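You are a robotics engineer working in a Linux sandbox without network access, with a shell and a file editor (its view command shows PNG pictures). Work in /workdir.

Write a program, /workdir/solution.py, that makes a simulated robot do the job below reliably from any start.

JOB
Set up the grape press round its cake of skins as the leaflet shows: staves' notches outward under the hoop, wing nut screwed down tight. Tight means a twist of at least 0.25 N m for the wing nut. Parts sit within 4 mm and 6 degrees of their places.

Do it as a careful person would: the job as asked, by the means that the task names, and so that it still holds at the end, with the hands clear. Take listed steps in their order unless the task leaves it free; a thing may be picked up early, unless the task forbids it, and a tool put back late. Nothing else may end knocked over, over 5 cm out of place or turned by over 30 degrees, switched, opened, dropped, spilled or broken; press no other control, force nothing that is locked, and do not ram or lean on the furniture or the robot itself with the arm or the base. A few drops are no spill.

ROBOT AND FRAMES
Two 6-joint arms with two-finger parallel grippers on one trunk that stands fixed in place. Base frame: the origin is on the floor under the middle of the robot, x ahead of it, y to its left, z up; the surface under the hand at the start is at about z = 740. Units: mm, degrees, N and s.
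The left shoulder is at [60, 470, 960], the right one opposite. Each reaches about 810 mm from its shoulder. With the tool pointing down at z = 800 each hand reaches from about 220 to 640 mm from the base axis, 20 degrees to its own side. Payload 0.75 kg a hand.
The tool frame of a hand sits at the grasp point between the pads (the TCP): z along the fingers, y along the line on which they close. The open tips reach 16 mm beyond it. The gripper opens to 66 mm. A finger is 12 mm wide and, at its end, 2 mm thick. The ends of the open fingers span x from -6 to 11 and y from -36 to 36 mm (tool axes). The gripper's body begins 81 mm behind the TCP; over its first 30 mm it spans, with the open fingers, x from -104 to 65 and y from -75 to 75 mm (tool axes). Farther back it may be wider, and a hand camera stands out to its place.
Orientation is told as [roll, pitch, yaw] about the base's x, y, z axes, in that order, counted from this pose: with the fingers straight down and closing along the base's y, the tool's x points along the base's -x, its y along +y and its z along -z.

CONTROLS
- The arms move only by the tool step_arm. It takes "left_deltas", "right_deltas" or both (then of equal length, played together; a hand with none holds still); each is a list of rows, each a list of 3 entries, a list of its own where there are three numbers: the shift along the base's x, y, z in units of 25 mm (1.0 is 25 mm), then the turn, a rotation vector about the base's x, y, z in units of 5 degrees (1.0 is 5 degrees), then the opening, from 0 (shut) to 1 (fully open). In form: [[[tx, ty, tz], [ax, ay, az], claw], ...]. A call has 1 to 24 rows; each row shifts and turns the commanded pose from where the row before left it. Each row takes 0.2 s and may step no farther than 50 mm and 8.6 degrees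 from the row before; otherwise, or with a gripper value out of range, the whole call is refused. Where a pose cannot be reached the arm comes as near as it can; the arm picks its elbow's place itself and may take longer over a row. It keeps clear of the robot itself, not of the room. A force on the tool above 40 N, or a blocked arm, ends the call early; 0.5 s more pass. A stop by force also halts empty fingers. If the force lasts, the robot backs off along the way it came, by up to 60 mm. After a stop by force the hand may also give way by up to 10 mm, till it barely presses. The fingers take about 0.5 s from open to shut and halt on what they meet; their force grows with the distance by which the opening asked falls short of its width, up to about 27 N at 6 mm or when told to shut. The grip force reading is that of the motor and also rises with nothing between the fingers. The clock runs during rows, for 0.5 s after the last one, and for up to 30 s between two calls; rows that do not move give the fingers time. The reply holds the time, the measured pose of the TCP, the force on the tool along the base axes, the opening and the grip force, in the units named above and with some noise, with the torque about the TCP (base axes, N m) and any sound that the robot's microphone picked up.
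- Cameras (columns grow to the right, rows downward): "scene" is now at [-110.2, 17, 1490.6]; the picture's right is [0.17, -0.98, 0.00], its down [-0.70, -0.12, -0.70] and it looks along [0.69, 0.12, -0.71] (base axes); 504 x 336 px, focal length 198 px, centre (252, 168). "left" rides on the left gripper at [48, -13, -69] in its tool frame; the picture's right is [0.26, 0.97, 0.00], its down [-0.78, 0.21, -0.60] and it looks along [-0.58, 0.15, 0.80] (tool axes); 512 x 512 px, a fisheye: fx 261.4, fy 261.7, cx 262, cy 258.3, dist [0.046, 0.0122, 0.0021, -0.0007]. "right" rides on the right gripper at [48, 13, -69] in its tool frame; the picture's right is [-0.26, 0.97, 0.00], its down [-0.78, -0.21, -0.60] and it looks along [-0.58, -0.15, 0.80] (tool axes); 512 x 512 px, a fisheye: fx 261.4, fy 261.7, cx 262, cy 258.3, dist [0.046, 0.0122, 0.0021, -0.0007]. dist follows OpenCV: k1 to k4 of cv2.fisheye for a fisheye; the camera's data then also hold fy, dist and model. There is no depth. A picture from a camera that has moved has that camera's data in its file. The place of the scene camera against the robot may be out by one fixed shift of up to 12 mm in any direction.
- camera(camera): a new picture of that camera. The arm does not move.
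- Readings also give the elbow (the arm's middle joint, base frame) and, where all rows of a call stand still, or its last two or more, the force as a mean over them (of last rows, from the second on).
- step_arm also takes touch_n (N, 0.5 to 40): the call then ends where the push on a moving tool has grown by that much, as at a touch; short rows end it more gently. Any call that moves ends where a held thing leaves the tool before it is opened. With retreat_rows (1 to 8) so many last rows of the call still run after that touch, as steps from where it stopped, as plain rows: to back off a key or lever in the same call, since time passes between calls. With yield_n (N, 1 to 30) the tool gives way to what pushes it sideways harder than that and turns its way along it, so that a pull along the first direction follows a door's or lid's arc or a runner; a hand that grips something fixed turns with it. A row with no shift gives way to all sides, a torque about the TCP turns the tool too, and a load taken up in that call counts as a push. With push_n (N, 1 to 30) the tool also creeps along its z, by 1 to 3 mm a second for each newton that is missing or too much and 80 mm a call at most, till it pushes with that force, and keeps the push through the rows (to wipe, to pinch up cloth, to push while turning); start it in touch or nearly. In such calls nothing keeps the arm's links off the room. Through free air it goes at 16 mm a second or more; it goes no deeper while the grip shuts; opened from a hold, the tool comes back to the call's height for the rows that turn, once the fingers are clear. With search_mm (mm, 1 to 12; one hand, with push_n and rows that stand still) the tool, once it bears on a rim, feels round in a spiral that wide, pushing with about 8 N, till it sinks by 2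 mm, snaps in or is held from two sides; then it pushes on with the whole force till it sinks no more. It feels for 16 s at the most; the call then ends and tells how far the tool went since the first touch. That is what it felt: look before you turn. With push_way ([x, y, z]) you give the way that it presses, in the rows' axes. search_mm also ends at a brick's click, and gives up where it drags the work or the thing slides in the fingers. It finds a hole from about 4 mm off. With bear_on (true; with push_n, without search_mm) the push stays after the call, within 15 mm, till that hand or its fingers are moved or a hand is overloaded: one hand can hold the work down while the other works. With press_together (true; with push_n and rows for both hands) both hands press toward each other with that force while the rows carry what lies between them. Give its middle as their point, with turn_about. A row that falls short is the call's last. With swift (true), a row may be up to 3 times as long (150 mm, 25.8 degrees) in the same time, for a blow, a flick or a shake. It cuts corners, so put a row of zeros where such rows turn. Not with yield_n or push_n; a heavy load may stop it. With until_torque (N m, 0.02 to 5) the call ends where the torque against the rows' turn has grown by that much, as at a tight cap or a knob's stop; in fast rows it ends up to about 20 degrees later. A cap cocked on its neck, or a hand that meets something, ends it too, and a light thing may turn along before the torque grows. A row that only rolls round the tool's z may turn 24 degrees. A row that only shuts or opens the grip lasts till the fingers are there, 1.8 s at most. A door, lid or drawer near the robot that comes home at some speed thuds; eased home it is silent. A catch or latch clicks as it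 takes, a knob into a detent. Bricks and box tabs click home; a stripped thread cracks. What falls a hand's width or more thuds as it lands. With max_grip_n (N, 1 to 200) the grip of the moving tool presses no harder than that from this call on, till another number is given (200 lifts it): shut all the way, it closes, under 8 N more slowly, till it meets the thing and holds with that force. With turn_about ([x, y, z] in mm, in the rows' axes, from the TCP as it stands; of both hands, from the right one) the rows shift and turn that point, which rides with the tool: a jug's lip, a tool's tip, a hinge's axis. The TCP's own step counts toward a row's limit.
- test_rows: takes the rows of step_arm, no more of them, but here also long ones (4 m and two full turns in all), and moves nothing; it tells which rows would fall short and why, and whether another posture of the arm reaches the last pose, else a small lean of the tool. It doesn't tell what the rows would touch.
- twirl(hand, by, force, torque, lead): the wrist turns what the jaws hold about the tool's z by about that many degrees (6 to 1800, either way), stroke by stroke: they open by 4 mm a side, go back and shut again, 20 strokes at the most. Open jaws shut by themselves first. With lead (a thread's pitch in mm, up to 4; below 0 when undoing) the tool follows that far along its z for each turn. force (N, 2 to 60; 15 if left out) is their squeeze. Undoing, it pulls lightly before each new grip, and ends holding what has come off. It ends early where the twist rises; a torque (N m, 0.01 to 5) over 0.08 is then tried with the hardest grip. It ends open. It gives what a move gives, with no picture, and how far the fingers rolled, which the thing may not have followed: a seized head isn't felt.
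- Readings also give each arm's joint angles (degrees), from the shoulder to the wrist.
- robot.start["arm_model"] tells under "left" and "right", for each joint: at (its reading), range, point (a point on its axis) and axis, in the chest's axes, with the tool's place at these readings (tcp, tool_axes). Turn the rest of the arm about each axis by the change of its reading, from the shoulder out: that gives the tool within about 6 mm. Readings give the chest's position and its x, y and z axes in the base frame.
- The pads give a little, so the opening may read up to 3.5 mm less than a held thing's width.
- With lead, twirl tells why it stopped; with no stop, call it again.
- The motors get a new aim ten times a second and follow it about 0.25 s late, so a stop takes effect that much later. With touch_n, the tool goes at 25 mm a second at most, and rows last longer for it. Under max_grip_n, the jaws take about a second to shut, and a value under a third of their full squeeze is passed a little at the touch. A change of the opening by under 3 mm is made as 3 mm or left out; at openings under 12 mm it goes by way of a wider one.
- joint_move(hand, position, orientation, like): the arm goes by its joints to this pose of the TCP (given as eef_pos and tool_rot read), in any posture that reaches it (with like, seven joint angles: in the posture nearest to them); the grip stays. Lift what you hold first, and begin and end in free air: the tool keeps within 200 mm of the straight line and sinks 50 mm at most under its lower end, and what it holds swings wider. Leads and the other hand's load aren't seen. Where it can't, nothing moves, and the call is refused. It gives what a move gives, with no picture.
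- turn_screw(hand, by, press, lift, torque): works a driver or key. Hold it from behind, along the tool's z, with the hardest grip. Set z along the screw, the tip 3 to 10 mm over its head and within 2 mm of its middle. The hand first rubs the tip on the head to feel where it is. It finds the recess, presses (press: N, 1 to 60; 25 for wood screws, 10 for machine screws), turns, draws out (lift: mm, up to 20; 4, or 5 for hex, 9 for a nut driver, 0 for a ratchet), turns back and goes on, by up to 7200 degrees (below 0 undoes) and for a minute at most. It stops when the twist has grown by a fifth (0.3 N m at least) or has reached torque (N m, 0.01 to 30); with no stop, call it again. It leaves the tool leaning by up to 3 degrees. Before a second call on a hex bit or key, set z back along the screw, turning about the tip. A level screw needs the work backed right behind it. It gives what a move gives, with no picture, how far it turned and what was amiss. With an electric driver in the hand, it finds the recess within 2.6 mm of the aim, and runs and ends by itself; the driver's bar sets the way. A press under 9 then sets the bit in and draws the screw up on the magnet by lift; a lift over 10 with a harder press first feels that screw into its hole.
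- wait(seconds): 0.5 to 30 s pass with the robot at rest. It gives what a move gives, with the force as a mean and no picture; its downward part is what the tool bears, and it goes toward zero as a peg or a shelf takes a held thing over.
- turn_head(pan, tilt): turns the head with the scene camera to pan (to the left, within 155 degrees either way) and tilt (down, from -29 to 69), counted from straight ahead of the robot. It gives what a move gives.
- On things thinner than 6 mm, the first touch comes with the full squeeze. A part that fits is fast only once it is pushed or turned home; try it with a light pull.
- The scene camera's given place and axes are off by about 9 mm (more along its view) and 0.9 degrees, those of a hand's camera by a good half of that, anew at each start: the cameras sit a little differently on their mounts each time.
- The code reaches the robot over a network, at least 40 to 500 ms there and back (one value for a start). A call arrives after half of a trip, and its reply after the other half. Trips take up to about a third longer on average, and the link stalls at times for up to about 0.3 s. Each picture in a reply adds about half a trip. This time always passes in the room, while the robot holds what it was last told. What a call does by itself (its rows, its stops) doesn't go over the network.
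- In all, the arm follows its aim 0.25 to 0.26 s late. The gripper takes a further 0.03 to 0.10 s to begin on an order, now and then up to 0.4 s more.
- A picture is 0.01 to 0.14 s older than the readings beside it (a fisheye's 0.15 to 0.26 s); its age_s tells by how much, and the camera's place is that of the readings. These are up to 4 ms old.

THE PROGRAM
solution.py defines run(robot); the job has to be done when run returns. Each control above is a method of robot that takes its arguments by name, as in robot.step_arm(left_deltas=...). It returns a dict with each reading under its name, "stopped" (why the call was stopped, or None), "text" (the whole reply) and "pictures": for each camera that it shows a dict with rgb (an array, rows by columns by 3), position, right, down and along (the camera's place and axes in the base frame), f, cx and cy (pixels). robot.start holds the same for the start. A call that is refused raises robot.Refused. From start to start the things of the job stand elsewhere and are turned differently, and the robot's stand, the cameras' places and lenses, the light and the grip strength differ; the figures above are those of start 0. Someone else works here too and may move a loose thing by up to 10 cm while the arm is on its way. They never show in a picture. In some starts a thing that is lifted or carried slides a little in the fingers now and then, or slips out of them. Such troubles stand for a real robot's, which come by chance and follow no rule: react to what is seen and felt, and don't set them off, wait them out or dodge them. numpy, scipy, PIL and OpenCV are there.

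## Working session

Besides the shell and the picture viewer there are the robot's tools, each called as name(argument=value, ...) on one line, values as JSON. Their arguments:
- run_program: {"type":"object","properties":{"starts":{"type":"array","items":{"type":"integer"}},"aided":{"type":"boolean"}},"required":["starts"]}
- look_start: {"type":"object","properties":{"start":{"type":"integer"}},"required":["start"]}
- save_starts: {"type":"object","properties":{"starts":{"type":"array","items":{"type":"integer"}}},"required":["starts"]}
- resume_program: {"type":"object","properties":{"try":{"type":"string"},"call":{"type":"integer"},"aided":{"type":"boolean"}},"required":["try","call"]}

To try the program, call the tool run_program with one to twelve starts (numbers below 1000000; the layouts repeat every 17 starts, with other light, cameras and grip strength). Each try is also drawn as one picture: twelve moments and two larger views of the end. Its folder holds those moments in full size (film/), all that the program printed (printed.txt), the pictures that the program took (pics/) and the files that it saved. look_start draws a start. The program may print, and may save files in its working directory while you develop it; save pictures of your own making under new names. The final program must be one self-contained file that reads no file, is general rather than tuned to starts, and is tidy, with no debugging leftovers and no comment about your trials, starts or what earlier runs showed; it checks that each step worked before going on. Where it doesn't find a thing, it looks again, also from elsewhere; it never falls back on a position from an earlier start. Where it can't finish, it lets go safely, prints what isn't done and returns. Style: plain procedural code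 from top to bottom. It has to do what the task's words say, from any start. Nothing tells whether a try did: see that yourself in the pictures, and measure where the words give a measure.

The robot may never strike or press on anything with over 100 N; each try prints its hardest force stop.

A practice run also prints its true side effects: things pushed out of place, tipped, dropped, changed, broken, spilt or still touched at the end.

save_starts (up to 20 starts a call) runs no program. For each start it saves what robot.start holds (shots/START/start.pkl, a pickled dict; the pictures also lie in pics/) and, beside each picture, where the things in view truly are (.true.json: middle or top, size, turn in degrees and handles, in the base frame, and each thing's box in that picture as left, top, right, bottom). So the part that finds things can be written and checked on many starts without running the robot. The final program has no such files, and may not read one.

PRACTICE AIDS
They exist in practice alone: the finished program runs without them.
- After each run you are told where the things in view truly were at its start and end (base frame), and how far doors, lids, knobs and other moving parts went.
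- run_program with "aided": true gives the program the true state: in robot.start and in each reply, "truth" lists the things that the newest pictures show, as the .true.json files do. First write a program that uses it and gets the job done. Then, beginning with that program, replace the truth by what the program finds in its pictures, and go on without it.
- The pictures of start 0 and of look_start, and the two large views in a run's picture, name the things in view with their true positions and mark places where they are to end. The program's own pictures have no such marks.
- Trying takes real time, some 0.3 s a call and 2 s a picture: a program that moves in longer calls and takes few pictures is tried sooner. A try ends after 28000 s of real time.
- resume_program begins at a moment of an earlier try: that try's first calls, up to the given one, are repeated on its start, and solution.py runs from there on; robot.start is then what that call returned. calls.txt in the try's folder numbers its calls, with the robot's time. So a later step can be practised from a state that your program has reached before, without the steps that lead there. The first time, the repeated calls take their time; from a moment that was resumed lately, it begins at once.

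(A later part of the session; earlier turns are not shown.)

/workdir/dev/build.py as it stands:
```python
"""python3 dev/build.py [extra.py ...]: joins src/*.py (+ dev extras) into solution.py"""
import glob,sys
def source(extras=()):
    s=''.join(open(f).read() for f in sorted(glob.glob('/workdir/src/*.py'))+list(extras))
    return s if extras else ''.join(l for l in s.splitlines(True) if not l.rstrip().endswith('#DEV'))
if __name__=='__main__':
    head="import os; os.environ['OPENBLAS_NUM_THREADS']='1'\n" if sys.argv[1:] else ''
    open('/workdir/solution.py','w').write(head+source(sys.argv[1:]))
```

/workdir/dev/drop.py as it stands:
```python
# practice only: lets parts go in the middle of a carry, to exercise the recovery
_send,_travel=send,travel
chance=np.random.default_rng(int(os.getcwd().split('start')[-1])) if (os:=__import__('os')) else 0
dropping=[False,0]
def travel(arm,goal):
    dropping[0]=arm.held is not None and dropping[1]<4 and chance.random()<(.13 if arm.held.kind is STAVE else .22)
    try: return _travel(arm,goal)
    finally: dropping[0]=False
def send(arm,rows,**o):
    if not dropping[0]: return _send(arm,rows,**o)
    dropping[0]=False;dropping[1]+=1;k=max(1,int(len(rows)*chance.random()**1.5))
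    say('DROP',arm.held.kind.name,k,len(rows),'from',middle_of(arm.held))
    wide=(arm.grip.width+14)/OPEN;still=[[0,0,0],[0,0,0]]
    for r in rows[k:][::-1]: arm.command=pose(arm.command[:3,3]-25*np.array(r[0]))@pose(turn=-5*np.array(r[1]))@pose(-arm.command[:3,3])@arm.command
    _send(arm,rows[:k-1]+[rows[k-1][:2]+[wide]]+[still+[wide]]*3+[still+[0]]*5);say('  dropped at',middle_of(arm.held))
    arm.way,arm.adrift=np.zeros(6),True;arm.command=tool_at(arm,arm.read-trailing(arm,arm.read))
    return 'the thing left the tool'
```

```bash
cd /workdir; cat src/j_fit.py src/k_nut.py
```

```text
# ------------------------------------------------------------------ fitting the parts

def cornered(seat, end, tilt, out, along, height):
    """A stave over its slot, tilted so that the outer corner at one end of its foot is lowest."""
    corner = pose((6, 19 * end, 0))
    lean = spin(x=-6 * end * tilt, y=4 * tilt)
    return seat @ pose((out, along * end, height)) @ corner @ lean @ inv(corner)


def stave_entries(arm, seat):
    """The ways of tilting a stave that the hand has room for, the best first."""
    way = (where(world.base) @ seat)[:3, 3] - arm.shoulder
    ahead = 1 if way @ (where(world.base) @ seat)[:3, 1] > 0 else -1
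    points, scene, entries = hand_points(arm.width), scene_without(), []
    for end, tilt in ((ahead, 1), (ahead, 0.6), (-ahead, 1), (-ahead, 0.6)):
        tools = np.array([tool_for(arm, cornered(seat, end, tilt, *place))
                          for place in ((-2, -6, 22), (4, -6, 10), (1, 1, 9))])
        if np.isfinite(strain(arm, tools)).all() and clearance(points, tools, scene).min() > 1:
            entries.append((end, tilt))
    return (entries * 2 + [(ahead, 0)] * 2)[:2]


def insert_stave(arm, seat):
    """Dips a corner of the foot into the slot, slides it to the slot's corner and rights it."""
    if not carry(arm, seat):
        return False
    for end, tilt in stave_entries(arm, seat):
        def at(share, *place):
            return cornered(seat, end, share * tilt, *place)

        if not align(arm, at(1, -2, -6, 22) if tilt else raised(seat, 20), 1.8 if tilt else 0.6):
            return False
        if tilt:
            feed(arm, [at(1, -2, -6, 12), at(1, 4, -6, 11), at(1, -3, -6, 10.5), at(1, 4, -6, 9.5),
                       at(1, 0, -5, 9.5)])
            f1=error_from(arm,at(1,0,0,0))[:3]#DEV
            feed(arm, [at(1, 1, 2.5, 9)])
            f2=error_from(arm,at(1,0,0,0))[:3]#DEV
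        feed(arm, [at(0, 0, 1.5 * (tilt > 0), 7.5)])
        f3=error_from(arm,seat)[:3],force(arm)#DEV
        if error_from(arm, seat)[2] < 14:
            feed(arm, [at(0, 0, 0, 1)])
        felt = error_from(arm, seat)[2]
        seen = see_held(arm, 0.8)
        error = error_from(arm, seat)
        say('  entry',end,tilt,*((f1,f2) if tilt else ()),*f3,'felt',felt.round(1),seen,error[:3])#DEV
        if max(felt, error[2]) < 9 and norm(error[:2]) < 6 and arm.width > EMPTY:
            return True
        glide(arm, raised(where(arm), 26 - felt), 3)
        if not see_held(arm, 0.8):
            return False
    return False


def lower_part(arm, seat):
    """Lines a part up over the mouth of its seat, eases it in, and lowers it the rest of the way."""
    sort = arm.held.kind
    entry = moved(seat, -sort.inward * outward(seat))
    if not carry(arm, seat):
        return False
    for _ in range(4):
        if not align(arm, raised(entry, sort.mouth + 6), sort.slack):
            return False
        say('  aligned',error_from(arm,seat),force(arm),gap(arm.held.frame@arm.grip.tool))#DEV
        for step, height in enumerate(np.linspace(-1, sort.mouth - 7, 1 + int(sort.mouth / 15))[::-1]):
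            place = raised(seat if step else entry, height)
            if step:
                press_down(arm, place)
            else:
                feed(arm, [place])
            pre=error_from(arm,seat)[:3]#DEV
            if not see_held(arm, 0.8):
                return False
            error = error_from(arm, seat)
            say('  lower',round(height),pre,error,force(arm))#DEV
            if error[2] > height + (6 if step else 4):
                break
        else:
            if norm(error[:2]) < 3 and norm(error[3:]) < 4:
                return True
        feed(arm, [raised(entry, sort.mouth + 6)], 3)
    return False


def lower_hoop(arm, seat):
    """Sinks the hoop round the staves until only the side in the fingers is still at their tops."""
    if not carry(arm, seat):
        return False
    for _ in range(4):
        if not align(arm, raised(seat, HOOP.mouth + 7), HOOP.slack):
            return False
        say('  aligned',error_from(arm,seat),force(arm),gap(arm.held.frame@arm.grip.tool))#DEV
        tips = apply(inv(arm.held.frame), FINGER_POINTS)
        side = spin(z=45 * round(heading(apply(inv(arm.held.frame), PAD)) / 45))[:3, 0]
        level = raised(seat, HOOP.mouth - max(tips[:, 2].min(), 0) + 2)
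        sunk = level @ pose(62 * side, 6 * np.cross(side, UP)) @ pose(-62.4 * side)
        feed(arm, [level, sunk])
        if not see_held(arm, 0.8):
            return False
        say('  fed',error_from(arm,sunk))#DEV
        if error_from(arm, sunk)[2] < 4.5 and not align(arm, sunk, 1.0):
            return False
        error = error_from(arm, sunk)
        say('  sunk',tips[:,2].min().round(1),side,error,force(arm),gap(arm.held.frame@arm.grip.tool))#DEV
        if error[2] < 4.5 and norm(error[:2]) < 3.5:
            return True
        feed(arm, [raised(seat, HOOP.mouth + 7)], 3)
    return False


def start_nut(arm, seat):
    """Sets the nut squarely on the spindle and presses it until its thread has taken."""
    if not carry(arm, seat):
        return False
    for _ in range(4):
        if not align(arm, raised(seat, NUT.mouth + 6), NUT.slack):
            return False
        say('  aligned',error_from(arm,seat),force(arm),gap(arm.held.frame@arm.grip.tool))#DEV
        press_down(arm, raised(seat, -2))
        if not see_held(arm, 0.8):
            return False
        error = error_from(arm, seat)
        say('  pressed',error,force(arm),gap(arm.held.frame@arm.grip.tool))#DEV
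        if error[2] < 2 and norm(error[:2]) < 2.5:
            return True
        feed(arm, [raised(seat, NUT.mouth + 6)], 3)
    return False


def offset_of(part):
    """How far the middle of a part on the press is shifted and turned from its seat."""
    middle = pose(part.kind.middle)
    return gap(inv(part.seat @ middle) @ part.frame @ middle)


def is_seated(part, seat, arm=None):
    """Looks whether a part lies in its seat; if no view shows it there, it counts as loose."""
    sort, found = part.kind, where(world.base) @ seat
    part.seat, middle = seat, pose(sort.middle)
    for attempt in range(3):
        put(part, where(world.base) @ seat, world.base, [1, 1, 0.5, 1, 1, 1.5])
        pic = take_picture(arm) if arm and not attempt else look_at_thing(part)
        if pic and find_press(pic) and track(pic, part, [doubt_of(part, [3, 3, 5, 4, 4, 5])] * 2):
            error, found = offset_of(part), where(part)
            say('  seated?',error,truth_of(part))#DEV
            across = error[:2] / [2.5 if sort is BLOCK else 1, 1]
            if norm(across) < 3.4 and abs(error[2]) < 3 and norm(error[3:]) < 5:
                level = nudge(error * [1, 1, 0, 0, 0, 1] * (sort is not STAVE))
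                put(part, where(world.base) @ seat @ middle @ level @ inv(middle), world.base,
                    [0.6, 0.6, 0.2, 0.4, 0.4, 0.8])
                return True
        say('  not seen in seat')#DEV
    put(part, found, None, [2, 2, 2, 2, 2, 2])
    call_in_doubt(part)
    return False


def survey(parts, spread, sites, arms):
    """Measures parts on the press that may have moved by this spread; gives those not seen."""
    doubt, unseen = np.diag(np.square(spread)), parts
    for part in parts:
        world.cov[part.at, part.at] += doubt
    points = np.vstack([apply(where(part), sites) for part in parts])
    for arm in arms:
        pic = look_at(points, None, [arm])
        seen = [part.at for part in parts if pic and track(pic, part, [1.5 * doubt])]
        unseen = [part for part in unseen if part.at not in seen]
    return unseen


def lean_of(stave):
    """How far the top of a seated stave leans inward."""
    return -apply(inv(stave.seat) @ stave.frame, (0, 0, 102))[0]


def survey_staves(arms):
    unseen = survey(seated(STAVE), [0.2, 0.2, 0, 0.5, 1.2, 0.3], [(-4, 0, 102)], arms)
    say('  leans',len(unseen),np.array([lean_of(t) for t in sorted(seated(STAVE),key=lambda t:heading(t.seat[:3,3]))]),true_leans())#DEV
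    return unseen


def straddle(place, choices, play):
    """Takes a hand's open jaws round something at this place of the press, and gives that arm."""
    costs = grip_costs(where(world.base) @ place, choices, scene_without(), play)
    side, index = cheapest(costs + [grip.cost for grip in choices])
    arm, grip = world.arms[side], choices[index]

    def goal(height):
        return raised(where(world.base) @ place, height) @ grip.tool

    if costs.min() == np.inf or not clear_the_way(arm):
        return None
    set_opening(arm, grip.width + play)
    if not travel(arm, goal(HOVER)):
        return None
    for height in (20, 0, 0):
        find_press(take_picture(arm))
        settle(arm, goal(height), 0.8, PAD)
    say('  astride',arm.side,round(costs.min(),1),apply(grip.tool,PAD),gap(inv(goal(0))@where(arm)),force(arm))#DEV
    return arm


def withdraw(arm, opening):
    set_opening(arm, opening)
    unsettle_press()
    rise(arm, HOVER)


def pinch(stave):
    """Pinches a leaning stave to the hoop: if merely pushed, it would drag the hoop along."""
    arm = straddle(stave.seat, PINCHES, 18)
    if arm:
        set_opening(arm, PINCHES[0].width)
        withdraw(arm, PINCHES[0].width + 18)
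    return arm


def straighten_staves():
    """The hoop holds staves as it found them: rights those that would stop the boards."""
    survey_staves(world.arms)
    for _ in range(6):
        worst = max(seated(STAVE), key=lean_of)
        arm = lean_of(worst) > 1.6 and pinch(worst)
        if not arm:
            break
        worst.frame = worst.seat
        survey_staves([arm])


def misfit(block):
    """How far a block is off its place, with a turn of three degrees counting as two mm."""
    off = offset_of(block)
    return max(np.hypot(off[0], off[1] / 1.5), abs(off[5]) / 1.5)


def survey_blocks():
    """Measures the blocks from both sides, and gives the one that is farther off its place."""
    ends = [(x, y, 23.6) for x in (-49, -30, 30, 49) for y in (-10, 10)]
    survey(seated(BLOCK), [2.5, 1, 0.1, 0.2, 0.2, 1.5], ends, world.arms)
    say('  blocks',*[offset_of(b)[[0,1,5]] for b in seated(BLOCK)],*[w for w in true_press().split() if 'block' in w])#DEV
    return max(seated(BLOCK), key=misfit)


def slide_home(block):
    """Grips a block where it lies on the cleats, and slides it squarely into its place."""
    place = block.frame
    arm = straddle(place, SLIDES, 14)
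    if arm:
        set_opening(arm, 0)
        press = where(world.base)
        goal = press @ block.seat @ inv(press @ place) @ where(arm)
        middle = apply(inv(where(arm)) @ press @ place, BLOCK.middle)
        settle(arm, goal, 0.6, middle, (1, 1, 0.3))
        say('  slid',arm.width,gap(inv(goal)@where(arm)),force(arm))#DEV
        withdraw(arm, SLIDES[0].width + 14)
        put(block, where(world.base) @ block.seat, world.base, [1.5, 1.5, 0.3, 0.4, 0.4, 2])
    return arm


def centre_blocks(slack):
    """Little guides the blocks: slides them until they lie even and square."""
    for _ in range(5):
        block = survey_blocks()
        if misfit(block) < slack or not slide_home(block):
            break


def seat_for(arm, seats):
    """The seat that the held part can best be brought to in its present grip."""
    costs = seat_costs(arm.held.kind, seats, [held_grip(arm)])[:, world.arms.index(arm), 0]
    return seats[costs.argmin()] if costs.min() < np.inf else None


def fill(sort, seats):
    """Gets a part of this kind into one of these seats, and tells whether it lies there."""
    fit = {STAVE.name: insert_stave, HOOP.name: lower_hoop, NUT.name: start_nut}.get(
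        sort.name, lower_part)
    plan, tries, dead_ends = None, 0, 0
    for _ in range(28):
        for arm in world.arms:
            check_grip(arm)
        if plan is None or plan.arm.held is None:
            complete_stock(sort)
            plan, tries = plan_move(sort, seats), 0
            say(sort.name,*((plan.arm.side,plan.grip.width,'lean',np.degrees(np.arccos(-plan.grip.tool[2,2])).round(),'way',plan.way.swing,plan.way.tip,plan.way.play,'cost',round(plan.cost,1),'stop' if plan.spot is not None else '',middle_of(plan.thing)) if plan else ('NO PLAN',[middle_of(t) for t in things_of(sort) if t.parent is None])))#DEV
            if plan is None:
                dead_ends += 1
                if dead_ends == 4:
                    return False
                for thing in loose_parts(sort):
                    call_in_doubt(thing)
                for thing in loose_parts() if dead_ends > 1 else ():
                    forget(thing)
            elif not pick(plan):
                plan.thing.failures += 1
            continue
        arm, tries = plan.arm, tries + 1
        direct = plan.spot is None and tries < 3 and is_secure(arm)
        seat = seat_for(arm, seats) if direct else None
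        if seat is None:
            plan.thing.failures += plan.spot is None
            stop = stopover_for(arm, seats)
            if stop is None:
                return False
            set_down(arm, stop.spot)
        elif fit(arm, seat) and is_seated(let_go(arm, 6 if sort is HOOP else 12), seat, arm):
            return True
    return False


# ------------------------------------------------------------------ screwing the nut down

# The spindle is too far off for an upright tool, so the open jaws work as a leaning fork.
FORK, PITCH, FULL_ROLL, WING_LEAD, TIGHT = 44.0, 2.0, 150.0, 22.0, 0.46


def fork_axis(arm, nut, lean):
    """A leaning tool frame in the middle of the nut."""
    middle = apply(where(world.base), (0, 0, nut.frame[2, 3] + 17))
    return pointing(middle, heading(middle - arm.shoulder), lean)


def fork(axis, roll, back=0.0):
    """The open jaws astride the nut, rolled about the axis and drawn back along it."""
    return axis @ pose((0, 0, -16 - back), (0, 0, roll))


def fork_stance(nut):
    """The arm that reaches the nut with the least lean, and that lean."""
    for lean in range(0, 46, 2):
        for arm in world.arms:
            axis = fork_axis(arm, nut, lean)
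            if max(strain(arm, fork(axis, 0, back)) for back in (0, HOVER)) < 1.0:
                return arm, lean
    return None, None


def entry_roll(axis, nut):
    """The roll that puts the jaws midway between the wings, with a long stroke ahead."""
    return wrap(heading(np.cross(UP, axis[:3, :3].T @ where(nut)[:3, 1])) + 65, 180) - 65


def wrist_roll(arm):
    return true_joints(arm)[5] * arm.signs[5]


def roll_wrist(arm, to, pace, **options):
    """Rolls the wrist alone, by so many degrees a row."""
    start = true_joints(arm)
    count = int(abs(to - wrist_roll(arm)) / pace) + 2
    steps = np.linspace(start, np.r_[start[:5], to * arm.signs[5]], count)[1:]
    return follow(arm, steps, free=False, **options)


def twist_of(arm):
    """The torque with which the hand turns something clockwise."""
    return -np.dot(world.reply[arm.side + "_ft_torque"], where(arm)[:3, 2])


def thread_left(nut):
    return nut.frame[2, 3] - PLATE_SEAT[2, 3] - 20


def see_nut(arm, nut):
    """Measures how high the nut stands and where its wings point."""
    pic = take_picture(arm)
    if not find_press(pic):
        return False
    doubt = doubt_of(nut, [0.3, 0.3, 1.5, 0.3, 0.3, 15])
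    turns = [spin(z=yaw) for yaw in range(0, 180, 30)]
    nut.frame = nut.frame @ best_variant(pic, nut, turns, doubt)[1]
    return track(pic, nut, [doubt] * 2)


def stroke(arm, nut, axis):
    """Gives the nut up to half a turn, draws the fork back, and tells the twist reached."""
    entry, twist = entry_roll(axis, nut), 0.0
    settle(arm, fork(axis, entry, 6), 1.5, (0, 0, 16))
    glide(arm, fork(axis, entry), 3)
    if norm((where(arm) - fork(axis, entry))[:3, 3]) < 3.5:
        if roll_wrist(arm, FULL_ROLL, 8 if thread_left(nut) > 2.5 else 3, until_torque=0.2):
            for _ in range(10):
                twist = twist_of(arm)
                say('    twist',round(twist,2),round(wrist_roll(arm),1),force(arm))#DEV
                if twist >= TIGHT or wrist_roll(arm) > FULL_ROLL + 12:
                    break
                send(arm, row_to(arm, arm.command @ spin(z=2)) + row_to(arm, arm.command) * 2)
        turn = max(wrist_roll(arm) + WING_LEAD - entry - 90, 0)
        nut.frame = pose((0, 0, -turn * PITCH / 360), (0, 0, -turn)) @ nut.frame
        loosen(nut, [0, 0, 0.3, 0, 0, 8])
        roll_wrist(arm, max(wrist_roll(arm) - 55, entry), 8)
    glide(arm, where(arm) @ pose((0, 0, -HOVER)))
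    return twist


def screw_down(nut):
    """Turns the nut by its wings, stroke by stroke, until it is tight on the plate."""
    arm, lean = fork_stance(nut)
    if arm is None or not clear_the_way(arm):
        return False
    set_opening(arm, FORK)
    twist = 0.0
    for _ in range(28):
        axis = fork_axis(arm, nut, lean)
        if not (travel(arm, fork(axis, entry_roll(axis, nut), HOVER)) and see_nut(arm, nut)):
            say('  nut not seen')#DEV
            look_at_thing(nut)
            set_opening(arm, FORK)
        elif twist >= TIGHT and thread_left(nut) < 1.8:
            say('  tight',arm.side,lean,round(thread_left(nut),1))#DEV
            return True
        else:
            twist = stroke(arm, nut, fork_axis(arm, nut, lean))
    return False
```

```bash
cd /workdir; cat dev/full.py dev/rec.py | head -120; python3 dev/build.py dev/rec.py dev/full.py; time python3 dev/mock.py 5 2>&1 | tail -5
```

```text
import traceback
_run,_fill,_pick,_set_down=run,fill,pick,set_down
def pick(plan):
    ok=_pick(plan);say('  pick',ok,plan.arm.width,gap(plan.arm.held.frame@plan.grip.tool) if plan.arm.held else '');return ok
def set_down(arm,spot):
    ok=_set_down(arm,spot);say('  set down',ok,spot[:2,3]);return ok
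def fill(sort,seats):
    save(sort.name.split()[-1]+str(sum(t.parent is world.base for t in things_of(sort))))
    ok=_fill(sort,seats)
    if not ok: say('FAILED',sort.name)
    return ok
def run(robot):
    robot=Recorder(robot);robot.prev=None;t0=time.time();so=sys.stdout;sys.stdout=open('out.txt','w')
    try: _run(robot)
    except Exception: traceback.print_exc(file=sys.stdout)
    say(true_press());say('real',round(time.time()-t0),'cpu',round(time.process_time()));sys.stdout=so
    print(''.join(open('out.txt').readlines()[-3:])[-500:])


import pickle,time,io,sys
np.set_printoptions(precision=1,suppress=True,linewidth=170)
KINDS={k.name:k for k in (BASE,STAVE,HOOP,BOARD,BLOCK,PLATE,NUT,RACK,LEAFLET,JUG)}
NAMES={'press base':BASE,'oak stave':STAVE,'iron hoop':HOOP,'half board':BOARD,'dark block':BLOCK,'pressure plate':PLATE,'wing nut':NUT,'stave holder':RACK}
def dump_world():
    f=io.BytesIO();p=pickle.Pickler(f);ids={id(k):n for n,k in KINDS.items()};p.persistent_id=lambda o:ids.get(id(o))
    p.dump({k:v for k,v in vars(world).items() if k not in('robot','reply','clues')});return f.getvalue()
def load_world(b):
    _load(b);vars(world).setdefault('at_work',True);vars(world).setdefault('clues',{})
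    for t in world.things+[a.camera for a in world.arms]: vars(t).setdefault("failures",0);vars(t).setdefault("elusive",False)
def _load(b):
    u=pickle.Unpickler(io.BytesIO(b));u.persistent_load=KINDS.get;vars(world).update(u.load())
class Recorder:
    def __init__(s,robot): s.r=robot;s.start=s.last=robot.start;s.Refused=robot.Refused;s.f=open('log.pkl','wb');s.n=s.t=0;s.truth=robot.start.get('truth');s.put('start',{},robot.start)
    def put(s,*e): pickle.dump(e,s.f);s.f.flush()
    def __getattr__(s,name):
        def call(**k):
            if s.n and hasattr(world,'arms'): s.put('world',{'n':s.n},dump_world() if s.prev=='camera' or name=='camera' else None)
            r=getattr(s.r,name)(**k);s.n+=1;s.prev=name;s.last=r if 'time' in r else s.last;s.t=s.last.get('time',0);s.truth=r.get('truth',s.truth)
            q=dict(r)
            if name!='camera': q['pictures']={}
            s.put(name,k,q);return r
        return call
def save(tag): open(f'ck_{tag}.pkl','wb').write(pickle.dumps((world.robot.n,dump_world())));say('checkpoint',tag)
def resume(robot,path):
    n,b=pickle.load(open('/workdir/runs/'+path,'rb'));load_world(b);world.robot=Recorder(robot);world.robot.n=n;world.robot.prev=None
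    for a in world.arms:
        if path<'036': a.lag=a.lag-load_on(a,a.read)*SAG;a.friction=FRICTION;a.lag_cov=np.array([np.diag([.2,(f/8)**2]) for f in FRICTION])
def say(*a): print(f"[{world.robot.n} {world.robot.t:.0f}s]",*a,flush=True)
def force(arm): return np.array(world.robot.last[arm.side+'_contact_force'])
def truth_of(thing):
    c=[t for t in world.robot.truth or [] if NAMES.get(t['name']) is thing.kind];b=[t for t in world.robot.truth or [] if t['name']=='press base']
    if not c or not b: return None
    t=min(c,key=lambda t:norm(middle_of(thing)-t['centre']));return 'true-base',np.array(t['centre'])-b[0]['centre'][:2]-0 if 0 else np.array(t['centre'])-[*b[0]['centre'][:2],TABLE],t['yaw'],t['tilt'],'est',middle_of(thing)-where(world.base)[:3,3]
def compare(truth,things=None):
    out=[];free=list(things or world.things)
    for t in truth:
        k=NAMES.get(t['name']);c=[a for a in free if a.kind is k]
        a=min(c,key=lambda a:norm(middle_of(a)-t['centre']),default=None)
        if a is None or norm(middle_of(a)-t['centre'])>40: out.append(f"MISS {t['name']} {t['centre']}");continue
        free.remove(a);d=middle_of(a)-t['centre'];y=wrap(heading(where(a)[:3,0])-t['yaw'],k.turns) if k is not PLATE else 0
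        out.append(f"{k.name[:2]}({d[0]:.0f},{d[1]:.0f},{y:.0f})"+("L" if where(a)[2,2]<.9 else "")+("?" if a.sightings<2 else "")+(f"f{a.facing:.0f}" if k is STAVE else ''))
    return ' '.join(out+[f"{'EXTRA ' if a.kind in NAMES.values() and a.kind is not RACK else ''}{a.kind.name[:4]}{where(a)[:2,3].round()}#{a.sightings}" for a in free])
def true_press():
    T=world.robot.truth or [];b=[t for t in T if t['name']=='press base']
    if not b: return ''
    c=np.array(b[0]['centre'][:2]);R=spin(z=-wrap(b[0]['yaw'],90))[:2,:2];o=[f"base {c} {b[0]['yaw']} est{where(world.base)[:2,3]-c}"]
    for t in T:
        d=R@(t['centre'][:2]-c)
        if norm(d)<75 and t is not b[0]: o.append(f"{norm(d):.0f}/{t['tilt']}" if 'stave' in t['name'] else f"{t['name'].split()[-1]}({d[0]:.1f},{d[1]:.1f},{t['centre'][2]-740:.0f},{wrap(t['yaw']-b[0]['yaw'],90):.0f},{t['tilt']})")
    return ' '.join(o)
def true_leans():
    T=world.robot.truth or [];b=[t for t in T if t['name']=='press base']
    if not b: return ''
    c=np.array(b[0]['centre'][:2]);R=spin(z=-wrap(b[0]['yaw'],90))[:2,:2]
    S=sorted([(wrap(heading(R@(t['centre'][:2]-c))-10),norm(t['centre'][:2]-c),t['tilt']) for t in T if 'stave' in t['name'] and 'oak' in t['name']])
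    return ' '.join(f"{61-r:.1f}/{t}" for a,r,t in S)
[413 0s]   seated? [0. 0. 0. 0. 0. 0.] None
[533 0s]     twist 0.5 150.0 [0.2 0.2 0.1]
[537 0s]   tight left 20 -0.8
[543 0s]   blocks [0. 0. 0.] [0. 0. 0.]
The press is set up.
real	2m18.353s
user	2m16.874s
sys	0m0.556s
```

```bash
cd /workdir; python3 dev/build.py dev/rec.py dev/full.py dev/drop.py; cat src/f_clear.py
```

```text
# ------------------------------------------------------------------ keeping clear

FAR, AMPLE, OVERHEAD = 30.0, 12.0, 135.0
FINGER_POINTS = np.vstack([skin(fingertips(0)[0], 5)] + [skin(s, 10) for s in finger_roots(0)[:2]])
BODY_POINTS = np.vstack([skin(solid, 16) for solid in HAND_BODY])
BODY_CORNERS = np.vstack([solid.corners for solid in HAND_BODY])


def hand_points(opening):
    finger = FINGER_POINTS + [0, opening / 2, 0]
    return np.vstack([finger, finger * [1, -1, 1], BODY_POINTS])


def scene_without(*left_out):
    """The kinds and poses of the things that are not in a hand."""
    return [(thing.kind, where(thing)) for thing in world.things
            if not is_arm(thing.parent) and not any(thing is other for other in left_out)]


def distance_to(sort, points):
    """How far points lie outside a thing. The hoop's and the basin's hollows count as room."""
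    distance = np.full(len(points), FAR)
    for solid in sort.solids:
        apart = outside(solid, points)
        if sort in (HOOP, BASE) and solid is sort.solids[0]:
            inside = solid.holes[0].offsets - points @ solid.holes[0].normals.T
            floor = inside[:, -1] if sort is BASE else FAR
            apart = np.maximum(apart, np.minimum(inside[:, :-2].min(1), floor))
        distance = np.minimum(distance, apart)
    return distance


def clearances(points, tools, scene, floor=0.0):
    """How far points of the tool keep from the table and from each thing, at each pose.

    Points far behind the fingertips need more room. The table counts as lower by the floor.
    """
    swept = points @ tools[:, :3, :3].transpose(0, 2, 1) + tools[:, None, :3, 3]
    worth = 1 / np.clip(1 + (10 - points[:, 2]) / 50, 1, 2.5)
    low, high = swept.min(1), swept.max(1)
    above = ((swept[..., 2] - TABLE) * worth).min(1)
    rooms = np.full((len(scene) + 2, len(tools)), AMPLE)
    rooms[-1] = np.minimum(above + floor * (above > 0.5), AMPLE)
    for room, (sort, T) in zip(rooms, scene + [(PLATFORM, np.eye(4))]):
        cloud = apply(T, sort.cloud)
        a, b = cloud.min(0) - FAR, cloud.max(0) + FAR
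        rows = np.flatnonzero(((high > a) & (low < b)).all(1) & (above > -5))
        i, j = np.nonzero(((swept[rows] > a) & (swept[rows] < b)).all(2))
        apart = distance_to(sort, apply(inv(T), swept[rows[i], j]))
        np.minimum.at(room, rows[i], apart * worth[j])
    return rooms


def clearance(points, tools, scene, floor=0.0):
    return clearances(points, tools, scene, floor).min(0)


def height_of(points, tools):
    """How high over the table the lowest of these points is at each pose."""
    return (tools[:, 2, :3] @ points.T).min(1) + tools[:, 2, 3] - TABLE


def forearm_clear(arm, tools):
    """Whether the forearm keeps off the spindle at these tool poses."""
    swivel, lift = np.moveaxis(np.radians(joints_for(arm, tools) * arm.signs)[..., :2], -1, 0)
    lift = lift + np.arctan2(UPPER_ARM[0], UPPER_ARM[2])
    elbow = norm(UPPER_ARM) * np.stack(
        [np.sin(lift) * np.cos(swivel), np.sin(lift) * np.sin(swivel), np.cos(lift)], -1)
    along = wrist_of(arm, tools) - elbow
    top = apply(where(world.base), (0, 0, SPINDLE_TOP)) - arm.shoulder - elbow
    share = np.clip((top * along).sum(-1, keepdims=True) / FOREARM ** 2, 0, 1)
    return norm(top - share * along, axis=-1) > 55


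def strain(arm, tools):
    """A cost that grows toward the limits of the arm and is endless beyond them."""
    q = joints_for(arm, tools) - arm.offsets
    spare = np.minimum(q - JOINT_LOW, JOINT_HIGH - q)
    reach = norm(wrist_of(arm, tools), axis=-1)
    corners = BODY_CORNERS @ tools[..., :3, :3].swapaxes(-1, -2) + tools[..., None, :3, 3]
    room = outside(PLATFORM.solids[0], corners).min(-1)
    cost = (2 * np.square(np.maximum(1 - spare / 25, 0)).sum(-1)
            + np.maximum(reach / 60 - 8.7, 0) ** 2 + np.maximum(4 - room / 10, 0) ** 2)
    possible = (spare.min(-1) > 3) & (reach < REACH - 5) & forearm_clear(arm, tools)
    return np.where(possible, cost, np.inf)


def carried_points(arm):
    """Points of the hand and of its load; for an iron load, also where it may sag to."""
    points = [hand_points(arm.width)]
    if arm.held is not None:
        for sag in (0, 15) if arm.held.kind in (HOOP, PLATE) else (0,):
            points.append(apply(inv(where(arm)) @ raised(where(arm.held), -sag), arm.held.kind.marks))
    return np.vstack(points)


def joint_steps(corners, pace=4.0):
    """Joint angles from corner to corner, slower at both ends."""
    corners = np.array(corners)
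    run = np.r_[0, np.cumsum(np.abs(np.diff(corners, axis=0) * [2, 2, 1.5, 1, 1, 0.6]).max(1))]
    share = np.linspace(0, 1, int(run[-1] / pace / 1.3) + 3)[1:]
    share -= 0.6 * np.sin(2 * np.pi * share) / (2 * np.pi)
    return np.transpose([np.interp(share * run[-1], run, column) for column in corners.T])


def detour(arm, T):
    """Joint angles for some pose above T and nearer to the shoulder."""
    while True:
        inward = (arm.shoulder - T[:3, 3]) * [1, 1, 0] * world.dice.uniform(0, 0.55) ** 2
        shift = inward + world.dice.normal(0, 25, 3) + world.dice.uniform(30, 190) * UP
        via = moved(T, shift) @ pose(turn=world.dice.normal(0, 8, 3))
        if reachable(arm, via) or world.dice.random() < 0.02:
            return np.clip(joints_for(arm, via), JOINT_LOW + arm.offsets, JOINT_HIGH + arm.offsets)


def route(arm, goal):
    """The shortest of many ways that keeps well clear of everything, and if it can, above it."""
    here, start, end = where(arm), true_joints(arm), joints_for(arm, goal)
    points, scene = carried_points(arm), scene_without()
    ways = [[start, end]]
    for _ in range(30):
        first, last = detour(arm, here), detour(arm, goal)
        ways += [[start, first, end], [start, last, end], [start, first, last, end]]
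    ends = np.array([here, goal])
    given, heights = clearances(points, ends, scene), height_of(points, ends)
    given = np.minimum(given, np.maximum(given.min(0), 3))[:, None]
    best, least = None, np.inf
    for steps in sorted(map(joint_steps, ways), key=len):
        tools = np.array([tool_at(arm, q) for q in steps])
        away = tools[:, None, :3, 3] - ends[:, :3, 3]
        high = np.minimum((heights - 15 + norm(away[..., :2], axis=2)).min(1), OVERHEAD)
        fault = max((high - height_of(points, tools)).max(), 0) / 25
        if fault < least and forearm_clear(arm, tools).all():
            needed = np.minimum((given - 1 + norm(away, axis=2) / 10).min(2), AMPLE)
            lack = max((needed - clearances(points, tools, scene)).max(), 0)
            if lack < 3 and fault + lack < least:
                best, least = steps, fault + lack
    return best


def travel(arm, goal):
    """Takes the arm to a pose by a clear way, and tells whether it got there."""
    steps = route(arm, goal)
    return steps is not None and not follow(arm, steps)


def park(arm):
    spot = pointing((250, np.sign(arm.shoulder[1]) * 440, 1090), 0)
    return norm((where(arm) - spot)[:3, 3]) < 40 or travel(arm, spot)
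```

run_program(starts=[85,86,87,88], aided=true)

```text
start 85: the program ran to its end; ended at 1921 s after 684 calls; force stops 0; side effects: none; picture: runs/041_start85/film.png
truly, at the start (base frame, mm): press base middle [419.0, 3.0, 840.0], turned -100.0 degrees; oak stave middle [609.0, 217.0, 791.0], turned -164.0 degrees; oak stave middle [596.0, 80.0, 791.0], turned -170.0 degrees; oak stave middle [418.0, 432.0, 791.0], turned -111.0 degrees; oak stave middle [359.0, 499.0, 791.0], turned -89.0 degrees; oak stave middle [639.0, -93.0, 791.0], turned 100.0 degrees; oak stave middle [609.0, 300.0, 791.0], turned 114.0 degrees; oak stave middle [512.0, 182.0, 791.0], turned 172.0 degrees; oak stave middle [559.0, 172.0, 791.0], turned -29.0 degrees; iron hoop middle [336.0, -242.0, 749.0], turned 84.0 degrees; half board middle [566.0, -164.0, 760.0], turned -99.0 degrees; dark block middle [526.0, -312.0, 752.0], turned -29.0 degrees; half board middle [635.0, -330.0, 760.0], turned -1.0 degrees; dark block middle [470.0, -478.0, 752.0], turned 54.0 degrees; pressure plate middle [369.0, -408.0, 750.0], turned -166.0 degrees; wing nut middle [516.0, 256.0, 757.0], turned -6.0 degrees
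truly, at the end (base frame, mm): press base middle [423.0, 5.0, 840.0], turned -100.0 degrees; oak stave middle [415.0, -53.0, 819.0], turned -100.0 degrees; oak stave middle [381.0, -46.0, 819.0], turned -147.0 degrees; oak stave middle [483.0, -6.0, 817.0], turned -10.0 degrees; oak stave middle [457.0, -45.0, 817.0], turned -55.0 degrees; oak stave middle [388.0, 56.0, 817.0], turned 125.0 degrees; oak stave middle [334.0, -31.0, 816.0], turned -157.0 degrees; oak stave middle [434.0, 65.0, 817.0], turned 80.0 degrees; oak stave middle [473.0, 40.0, 817.0], turned 35.0 degrees; iron hoop middle [336.0, -242.0, 749.0], turned 84.0 degrees; half board middle [566.0, -164.0, 760.0], turned -99.0 degrees; dark block middle [526.0, -312.0, 752.0], turned -29.0 degrees; half board middle [635.0, -330.0, 760.0], turned -1.0 degrees; dark block middle [470.0, -478.0, 752.0], turned 54.0 degrees; pressure plate middle [369.0, -408.0, 750.0], turned -166.0 degrees; wing nut middle [516.0, 255.0, 757.0], turned -3.0 degrees
Not done: the staves, the hoop, the boards, the blocks, the plate, starting the nut, tightening the nut, keeping the blocks even
[684 1921s] base [423.   5.] -100.0 est[-3.4 -5.9] 59/5 66/30 61/0 60/0 62/0 61/0 61/0
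[684 1921s] real 1803 cpu 464

start 86: the program ran to its end; ended at 2135 s after 926 calls; force stops 0; side effects: none; picture: runs/041_start86/film.png
truly, at the start (base frame, mm): press base middle [451.0, -44.0, 840.0], turned -88.0 degrees; oak stave middle [339.0, 393.0, 791.0], turned 7.0 degrees; oak stave middle [614.0, -8.0, 791.0], turned 152.0 degrees; oak stave middle [309.0, 28.0, 791.0], turned -65.0 degrees; oak stave middle [620.0, 179.0, 791.0], turned 109.0 degrees; oak stave middle [565.0, 423.0, 791.0], turned 65.0 degrees; oak stave middle [629.0, 345.0, 791.0], turned 169.0 degrees; oak stave middle [311.0, 216.0, 791.0], turned 174.0 degrees; oak stave middle [595.0, 137.0, 791.0], turned 111.0 degrees; iron hoop middle [360.0, -289.0, 749.0], turned -88.0 degrees; half board middle [633.0, -274.0, 760.0], turned -70.0 degrees; dark block middle [540.0, -399.0, 752.0], turned -35.0 degrees; half board middle [665.0, -403.0, 760.0], turned 58.0 degrees; dark block middle [420.0, -475.0, 752.0], turned 173.0 degrees; pressure plate middle [459.0, -569.0, 750.0], turned 38.0 degrees; wing nut middle [624.0, 254.0, 757.0], turned -125.0 degrees
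truly, at the end (base frame, mm): press base middle [451.0, -44.0, 840.0], turned -88.0 degrees; oak stave middle [407.0, -2.0, 817.0], turned 137.0 degrees; oak stave middle [449.0, 17.0, 817.0], turned 92.0 degrees; oak stave middle [409.0, -89.0, 817.0], turned -133.0 degrees; oak stave middle [453.0, -105.0, 817.0], turned -88.0 degrees; oak stave middle [390.0, -46.0, 817.0], turned -178.0 degrees; iron hoop middle [451.0, -45.0, 855.0], turned -88.0 degrees; half board middle [451.0, -71.0, 860.0], turned -88.0 degrees; dark block middle [473.0, -42.0, 888.0], turned 91.0 degrees; half board middle [450.0, -17.0, 860.0], turned 91.0 degrees; dark block middle [431.0, -45.0, 888.0], turned -87.0 degrees; pressure plate middle [452.0, -44.0, 910.0], turned 36.0 degrees; wing nut middle [451.0, -44.0, 937.0], turned -69.0 degrees; stave holder middle [432.0, 240.0, 749.0], turned -90.0 degrees
The press is set up.
[926 2135s] base [451. -44.] -88.0 est[2.6 4.6] 62/0 61/0 61/0 61/0 61/0 62/0 61/0 61/0 hoop(-0.0,-1.0,115,0,0) board(-0.9,-27.0,120,0,0) block(22.1,1.2,148,-1,0) board(-0.1,27.0,120,-1,0) block(-20.0,-0.3,148,1,0) plate(1.0,-0.0,170,34,0) nut(0.0,0.0,197,19,0)
[926 2135s] real 2029 cpu 260

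start 87: the program ran to its end; ended at 2616 s after 1229 calls; force stops 0; side effects: none; picture: runs/041_start87/film.png
truly, at the start (base frame, mm): press base middle [367.0, -8.0, 840.0], turned -94.0 degrees; oak stave middle [545.0, 164.0, 791.0], turned -133.0 degrees; oak stave middle [363.0, 379.0, 791.0], turned 102.0 degrees; oak stave middle [529.0, 265.0, 791.0], turned -96.0 degrees; oak stave middle [452.0, 421.0, 791.0], turned 55.0 degrees; oak stave middle [223.0, -50.0, 791.0], turned 30.0 degrees; oak stave middle [425.0, 127.0, 791.0], turned 91.0 degrees; oak stave middle [456.0, 266.0, 791.0], turned -121.0 degrees; oak stave middle [445.0, 198.0, 791.0], turned 122.0 degrees; iron hoop middle [272.0, -273.0, 749.0], turned -86.0 degrees; half board middle [431.0, -173.0, 760.0], turned -83.0 degrees; dark block middle [536.0, -280.0, 752.0], turned -68.0 degrees; half board middle [452.0, -391.0, 760.0], turned 1.0 degrees; dark block middle [305.0, -527.0, 752.0], turned -48.0 degrees; pressure plate middle [559.0, -530.0, 750.0], turned 104.0 degrees; wing nut middle [538.0, -134.0, 757.0], turned -96.0 degrees
truly, at the end (base frame, mm): press base middle [368.0, -8.0, 840.0], turned -94.0 degrees; oak stave middle [363.0, -69.0, 817.0], turned -94.0 degrees; oak stave middle [307.0, -4.0, 817.0], turned 176.0 degrees; oak stave middle [328.0, 38.0, 817.0], turned 131.0 degrees; oak stave middle [372.0, 53.0, 817.0], turned 86.0 degrees; oak stave middle [428.0, -13.0, 817.0], turned -4.0 degrees; oak stave middle [321.0, -48.0, 817.0], turned -139.0 degrees; oak stave middle [407.0, -55.0, 817.0], turned -49.0 degrees; iron hoop middle [368.0, -8.0, 855.0], turned 86.0 degrees; half board middle [366.0, -36.0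, 860.0], turned -94.0 degrees; dark block middle [388.0, -9.0, 888.0], turned 86.0 degrees; half board middle [371.0, 19.0, 860.0], turned 86.0 degrees; dark block middle [347.0, -8.0, 888.0], turned -94.0 degrees; pressure plate middle [367.0, -8.0, 910.0], turned -132.0 degrees; wing nut middle [368.0, -8.0, 937.0], turned -148.0 degrees; stave holder middle [304.0, 261.0, 749.0], turned -92.0 degrees
Not done: tightening the nut, keeping the blocks even
[1229 2616s] base [368.  -8.] -94.0 est[-1.1 -0.3] 61/0 61/0 61/0 61/0 60/0 61/0 62/0 61/0 hoop(0.0,0.0,115,0,0) board(-0.0,-28.1,120,0,0) block(20.0,0.4,148,0,0) board(1.1,27.1,120,0,0) block(-20.9,-1.5,148,0,0) plate(-1.0,-0.1,170,-38,0) nut(0.0,0.0,197,36,0)
[1229 2616s] real 2517 cpu 400

start 88: the program ran to its end; ended at 1776 s after 840 calls; force stops 0; side effects: none; picture: runs/041_start88/film.png
truly, at the start (base frame, mm): press base middle [474.0, -27.0, 840.0], turned -89.0 degrees; oak stave middle [488.0, 141.0, 791.0], turned 60.0 degrees; oak stave middle [324.0, -63.0, 791.0], turned -15.0 degrees; oak stave middle [484.0, 201.0, 791.0], turned -40.0 degrees; oak stave middle [304.0, 12.0, 791.0], turned 0.0 degrees; oak stave middle [490.0, 331.0, 791.0], turned -16.0 degrees; oak stave middle [527.0, 259.0, 791.0], turned 78.0 degrees; oak stave middle [316.0, 383.0, 791.0], turned 26.0 degrees; oak stave middle [391.0, 395.0, 791.0], turned 50.0 degrees; iron hoop middle [309.0, -257.0, 749.0], turned -94.0 degrees; half board middle [531.0, -184.0, 760.0], turned -102.0 degrees; dark block middle [534.0, -461.0, 752.0], turned -2.0 degrees; half board middle [482.0, -293.0, 760.0], turned 112.0 degrees; dark block middle [341.0, -489.0, 752.0], turned -40.0 degrees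; pressure plate middle [434.0, -392.0, 750.0], turned -3.0 degrees; wing nut middle [593.0, 170.0, 757.0], turned -77.0 degrees
truly, at the end (base frame, mm): press base middle [474.0, -27.0, 840.0], turned -89.0 degrees; oak stave middle [473.0, 34.0, 817.0], turned 91.0 degrees; oak stave middle [516.0, 17.0, 817.0], turned 46.0 degrees; oak stave middle [536.0, -26.0, 817.0], turned 1.0 degrees; oak stave middle [413.0, -28.0, 817.0], turned -179.0 degrees; oak stave middle [432.0, -71.0, 817.0], turned -134.0 degrees; oak stave middle [431.0, 15.0, 817.0], turned 136.0 degrees; iron hoop middle [475.0, -28.0, 855.0], turned 91.0 degrees; half board middle [476.0, -56.0, 860.0], turned -88.0 degrees; dark block middle [454.0, -30.0, 888.0], turned 94.0 degrees; half board middle [474.0, 0.0, 860.0], turned 90.0 degrees; dark block middle [496.0, -31.0, 888.0], turned -84.0 degrees; pressure plate middle [651.0, 44.0, 750.0], turned -49.0 degrees; wing nut middle [593.0, 170.0, 757.0], turned -77.0 degrees; stave holder middle [383.0, 238.0, 749.0], turned -90.0 degrees
Not done: the plate, starting the nut, tightening the nut, keeping the blocks even
[840 1776s] base [474. -27.] -89.0 est[ 5.9 -0.2] 61/1 61/0 61/0 62/2 62/1 61/0 61/0 60/1 hoop(1.0,-1.0,115,0,0) board(1.5,-29.0,120,1,0) block(-20.0,-2.7,148,3,0) board(0.5,27.0,120,-1,0) block(21.9,-4.4,148,5,0)
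[840 1776s] real 1697 cpu 289
```

```bash
cd /workdir; for s in 85 87 88; do echo == $s; grep -n -A14 "DROP" runs/041_start$s/out.txt | cut -c1-170 | grep -v "entry\|seated?\|checkpoint" | head -70; done
```

```text
== 85
4:[46 152s] DROP stave 12 39 from [612.  292.  837.2]
5-[47 159s]   dropped at [557.6 264.1 946.8]
6-[47 159s]   LOST
7-[55 177s] stave left 7 lean 40.0 way -15 0 29.5 cost 5.6  [418.1 424.6 791.2]
8-[70 207s]   pick True 5.9 [-1.5  0.2  1.  -0.2  1.   0. ]
12-[87 246s] stave left 7 lean 30.0 way 15 0 29.5 cost 5.3  [556.7 160.4 790.8]
13-[101 270s]   pick False 36.8 
14-[107 283s] stave left 7 lean 30.0 way 0 0 22 cost 3.6  [554.4 162.1 791. ]
15-[120 305s]   pick True 5.9 [ 1.4  0.   0.8  0.2 -1.3  0.2]
--
61:[548 1427s] DROP stave 4 5 from [361.2 -40.7 842.9]
62-[549 1431s]   dropped at [389.9 -20.3 857.5]
63-[549 1431s]   LOST
64-[618 1661s] stave NO PLAN []
65-[683 1912s] stave NO PLAN []
66-[683 1912s] FAILED stave
67-Not done: the staves, the hoop, the boards, the blocks, the plate, starting the nut, tightening the nut, keeping the blocks even
68-[684 1921s] base [423.   5.] -100.0 est[-3.4 -5.9] 59/5 66/30 61/0 60/0 62/0 61/0 61/0
69-[684 1921s] real 1803 cpu 464
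== 87
53:[375 810s] DROP stave 1 32 from [363.  379.1 831.2]
54-[376 814s]   dropped at [356.7 382.3 837.7]
55-[376 814s]   LOST
56-[391 852s] stave left 38 lean 60.0 way 0 0 22 cost 12.3 stop [438.4 421.4 747.8]
57-[409 884s]   pick True 36.8 [ 77.9  -1.1  45.5 -90.1  -0.1 154.9]
58:[409 884s] DROP stave 23 28 from [430.5 419.2 792.4]
59-[411 904s]   dropped at [474.3 351.8 847.6]
60-[411 904s]   set down False [461.1 279.8]
61-[411 904s]   LOST
62-[420 925s] stave left 38 lean 50.0 way 0 0 22 cost 12.0 stop [491.  371.9 745. ]
63-[434 954s]   pick True 36.8 [  72.    -1.8   60.1 -114.4    0.4  137.4]
64-[439 971s]   before release [-0.2 -0.5 -1.   0.1 -0.   0. ] [-3.5  2.9  1.4]
65-[442 975s]   set down True [461.1 279.8]
66-[442 975s] stave left 38 lean 50.0 way 0 0 22 cost 11.6 stop [469.8 331.3 746.1]
67-[456 1007s]   pick True 36.8 [ 0.3 -0.1 -0.  -0.3 -0.2  0.6]
68-[466 1030s]   before release [ 0.3  0.7 -0.6  0.  -0.1  0. ] [ 6.4  0.  -3.2]
69-[469 1034s]   set down False [560. 300.]
70-[478 1054s] stave left 38 lean 50.0 way 0 0 22 cost 11.6 stop [569.5 246.6 746. ]
71-[492 1083s]   pick True 36.8 [-0.1  0.   0.3  0.4  0.5 -0. ]
72-[500 1105s]   before release [-0.1 -0.7 -0.2  0.1  0.1 -0. ] [0.9 0.5 0.2]
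--
76:[518 1132s] DROP stave 6 27 from [440.  211.9 835.8]
77-[519 1136s]   dropped at [398.2 151.3 899.7]
78-[519 1136s]   LOST
79-[539 1189s] stave NO PLAN [array([371.1, 192.7, 747.4])]
80-[545 1207s] stave left 38 lean 40.0 way 0 0 22 cost 6.7  [370.8 199.3 764.3]
81-[559 1227s]   pick True 36.8 [-0.1  0.  -0.1 -0.3  0.3  0.2]
82:[559 1227s] DROP stave 3 39 from [366.9 206.5 803.1]
83-[560 1232s]   dropped at [370.8 190.9 822. ]
84-[560 1232s]   LOST
85-[562 1235s] stave NO PLAN [array([371.2, 192.9, 747.4])]
86-[591 1326s] stave left 38 lean 40.0 way 0 0 22 cost 6.4  [379.  184.6 760.6]
87-[607 1352s]   pick True 36.8 [-0.3  0.   0.3 -0.1  0.7 -0.3]
90-[630 1413s]   leans 0 [0.7 0.5 0.4 0.6 1.5 1.7 0.9 0.4] -0.7/0 -0.2/0 0.7/0 -0.2/0 0.0/0 0.9/0 0.0/0 -0.1/0
92-[630 1413s] hoop right 4.8 lean 5.0 way 180 0 22 cost 1.5  [ 269.8 -273.5  748.8]
93-[634 1423s]   pick False 26.9 
94-[640 1435s] hoop NO PLAN [array([ 337.4, -306.5,  748.3])]
95-[643 1439s] hoop NO PLAN [array([ 337.4, -306.5,  748.3])]
96-[656 1472s] hoop right 4.8 lean 5.0 way 180 0 22 cost 1.5  [ 337.3 -307.5  749.1]
== 88
28:[192 456s] DROP stave 1 13 from [494.1 141.1 833.1]
29-[193 460s]   dropped at [494.3 136.6 838.8]
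30-[193 460s]   LOST
31-[201 477s] stave left 7 lean 30.0 way 0 0 22 cost 3.1  [493.1 140.1 789.5]
32-[217 500s]   pick True 5.7 [ 0.7  0.4 -0.6  0.3 -1.  -0.3]
36-[231 525s] stave left 7 lean 35.0 way 0 0 22 cost 3.3  [320.8 383.1 791. ]
37-[245 547s]   pick True 5.7 [-0.5  0.4  1.1 -0.1  0.2 -0.2]
41-[259 577s] stave left 38 lean 30.0 way 0 0 22 cost 6.4  [531.6 259.1 791. ]
42-[273 597s]   pick True 37.0 [-0.6  0.2 -0.7  0.1 -0.   0.1]
43:[273 597s] DROP stave 5 27 from [532.6 260.5 837.5]
44-[274 601s]   dropped at [521.1 242.3 899.9]
45-[274 601s]   LOST
46-[286 627s] stave left 38 lean 30.0 way 0 0 22 cost 6.4  [396.  394.5 791. ]
47-[299 644s]   pick True 37.0 [ 0.5 -0.2 -0.3 -1.5 -1.2 -0.9]
51-[313 674s] stave left 38 lean 100.0 way 0 0 11 cost 44.2 stop [607.8 273.6 743.3]
52-[331 711s]   pick True 37.0 [ 0.1 -0.2 -1.3 -1.4 -0.4 -0.4]
53-[336 732s]   before release [-0.5 -0.6 -0.6 -0.2  0.1 -0.2] [ 0.7 -0.3  1.8]
54-[339 736s]   set down True [550.9 279.8]
55-[339 736s] stave left 38 lean 50.0 way 0 0 22 cost 11.8 stop [541.1 330.5 746.1]
56-[353 758s]   pick True 37.0 [-0.2 -0.2  0.3 -0.8  0.1  0.3]
57-[363 783s]   before release [-0.  -0.2  0.5 -0.2  0.   0.1] [-0.2  0.7 -3.7]
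--
112:[665 1315s] DROP pressure plate 25 29 from [ 438.5 -393.   793.5]
113-[667 1324s]   dropped at [ 505.9  -27.5 1040.4]
114-[667 1324s]   LOST
115-[736 1504s] pressure plate NO PLAN []
116-[757 1558s] pressure plate NO PLAN [array([656.8,  43. , 748.8])]
117-[790 1639s] pressure plate NO PLAN [array([657.6,  43.8, 748.3])]
118-[838 1766s] pressure plate NO PLAN [array([657. ,  43.8, 748.9])]
119-[838 1766s] FAILED pressure plate
120-Not done: the plate, starting the nut, tightening the nut, keeping the blocks even
121-[840 1776s] base [474. -27.] -89.0 est[ 5.9 -0.2] 61/1 61/0 61/0 62/2 62/1 61/0 61/0 60/1 hoop(1.0,-1.0,115,0,0) board(1.5,-29.0,120,1,0) block(-20.0,-2.7,148,3,0) bo
122-[840 1776s] real 1697 cpu 289
```

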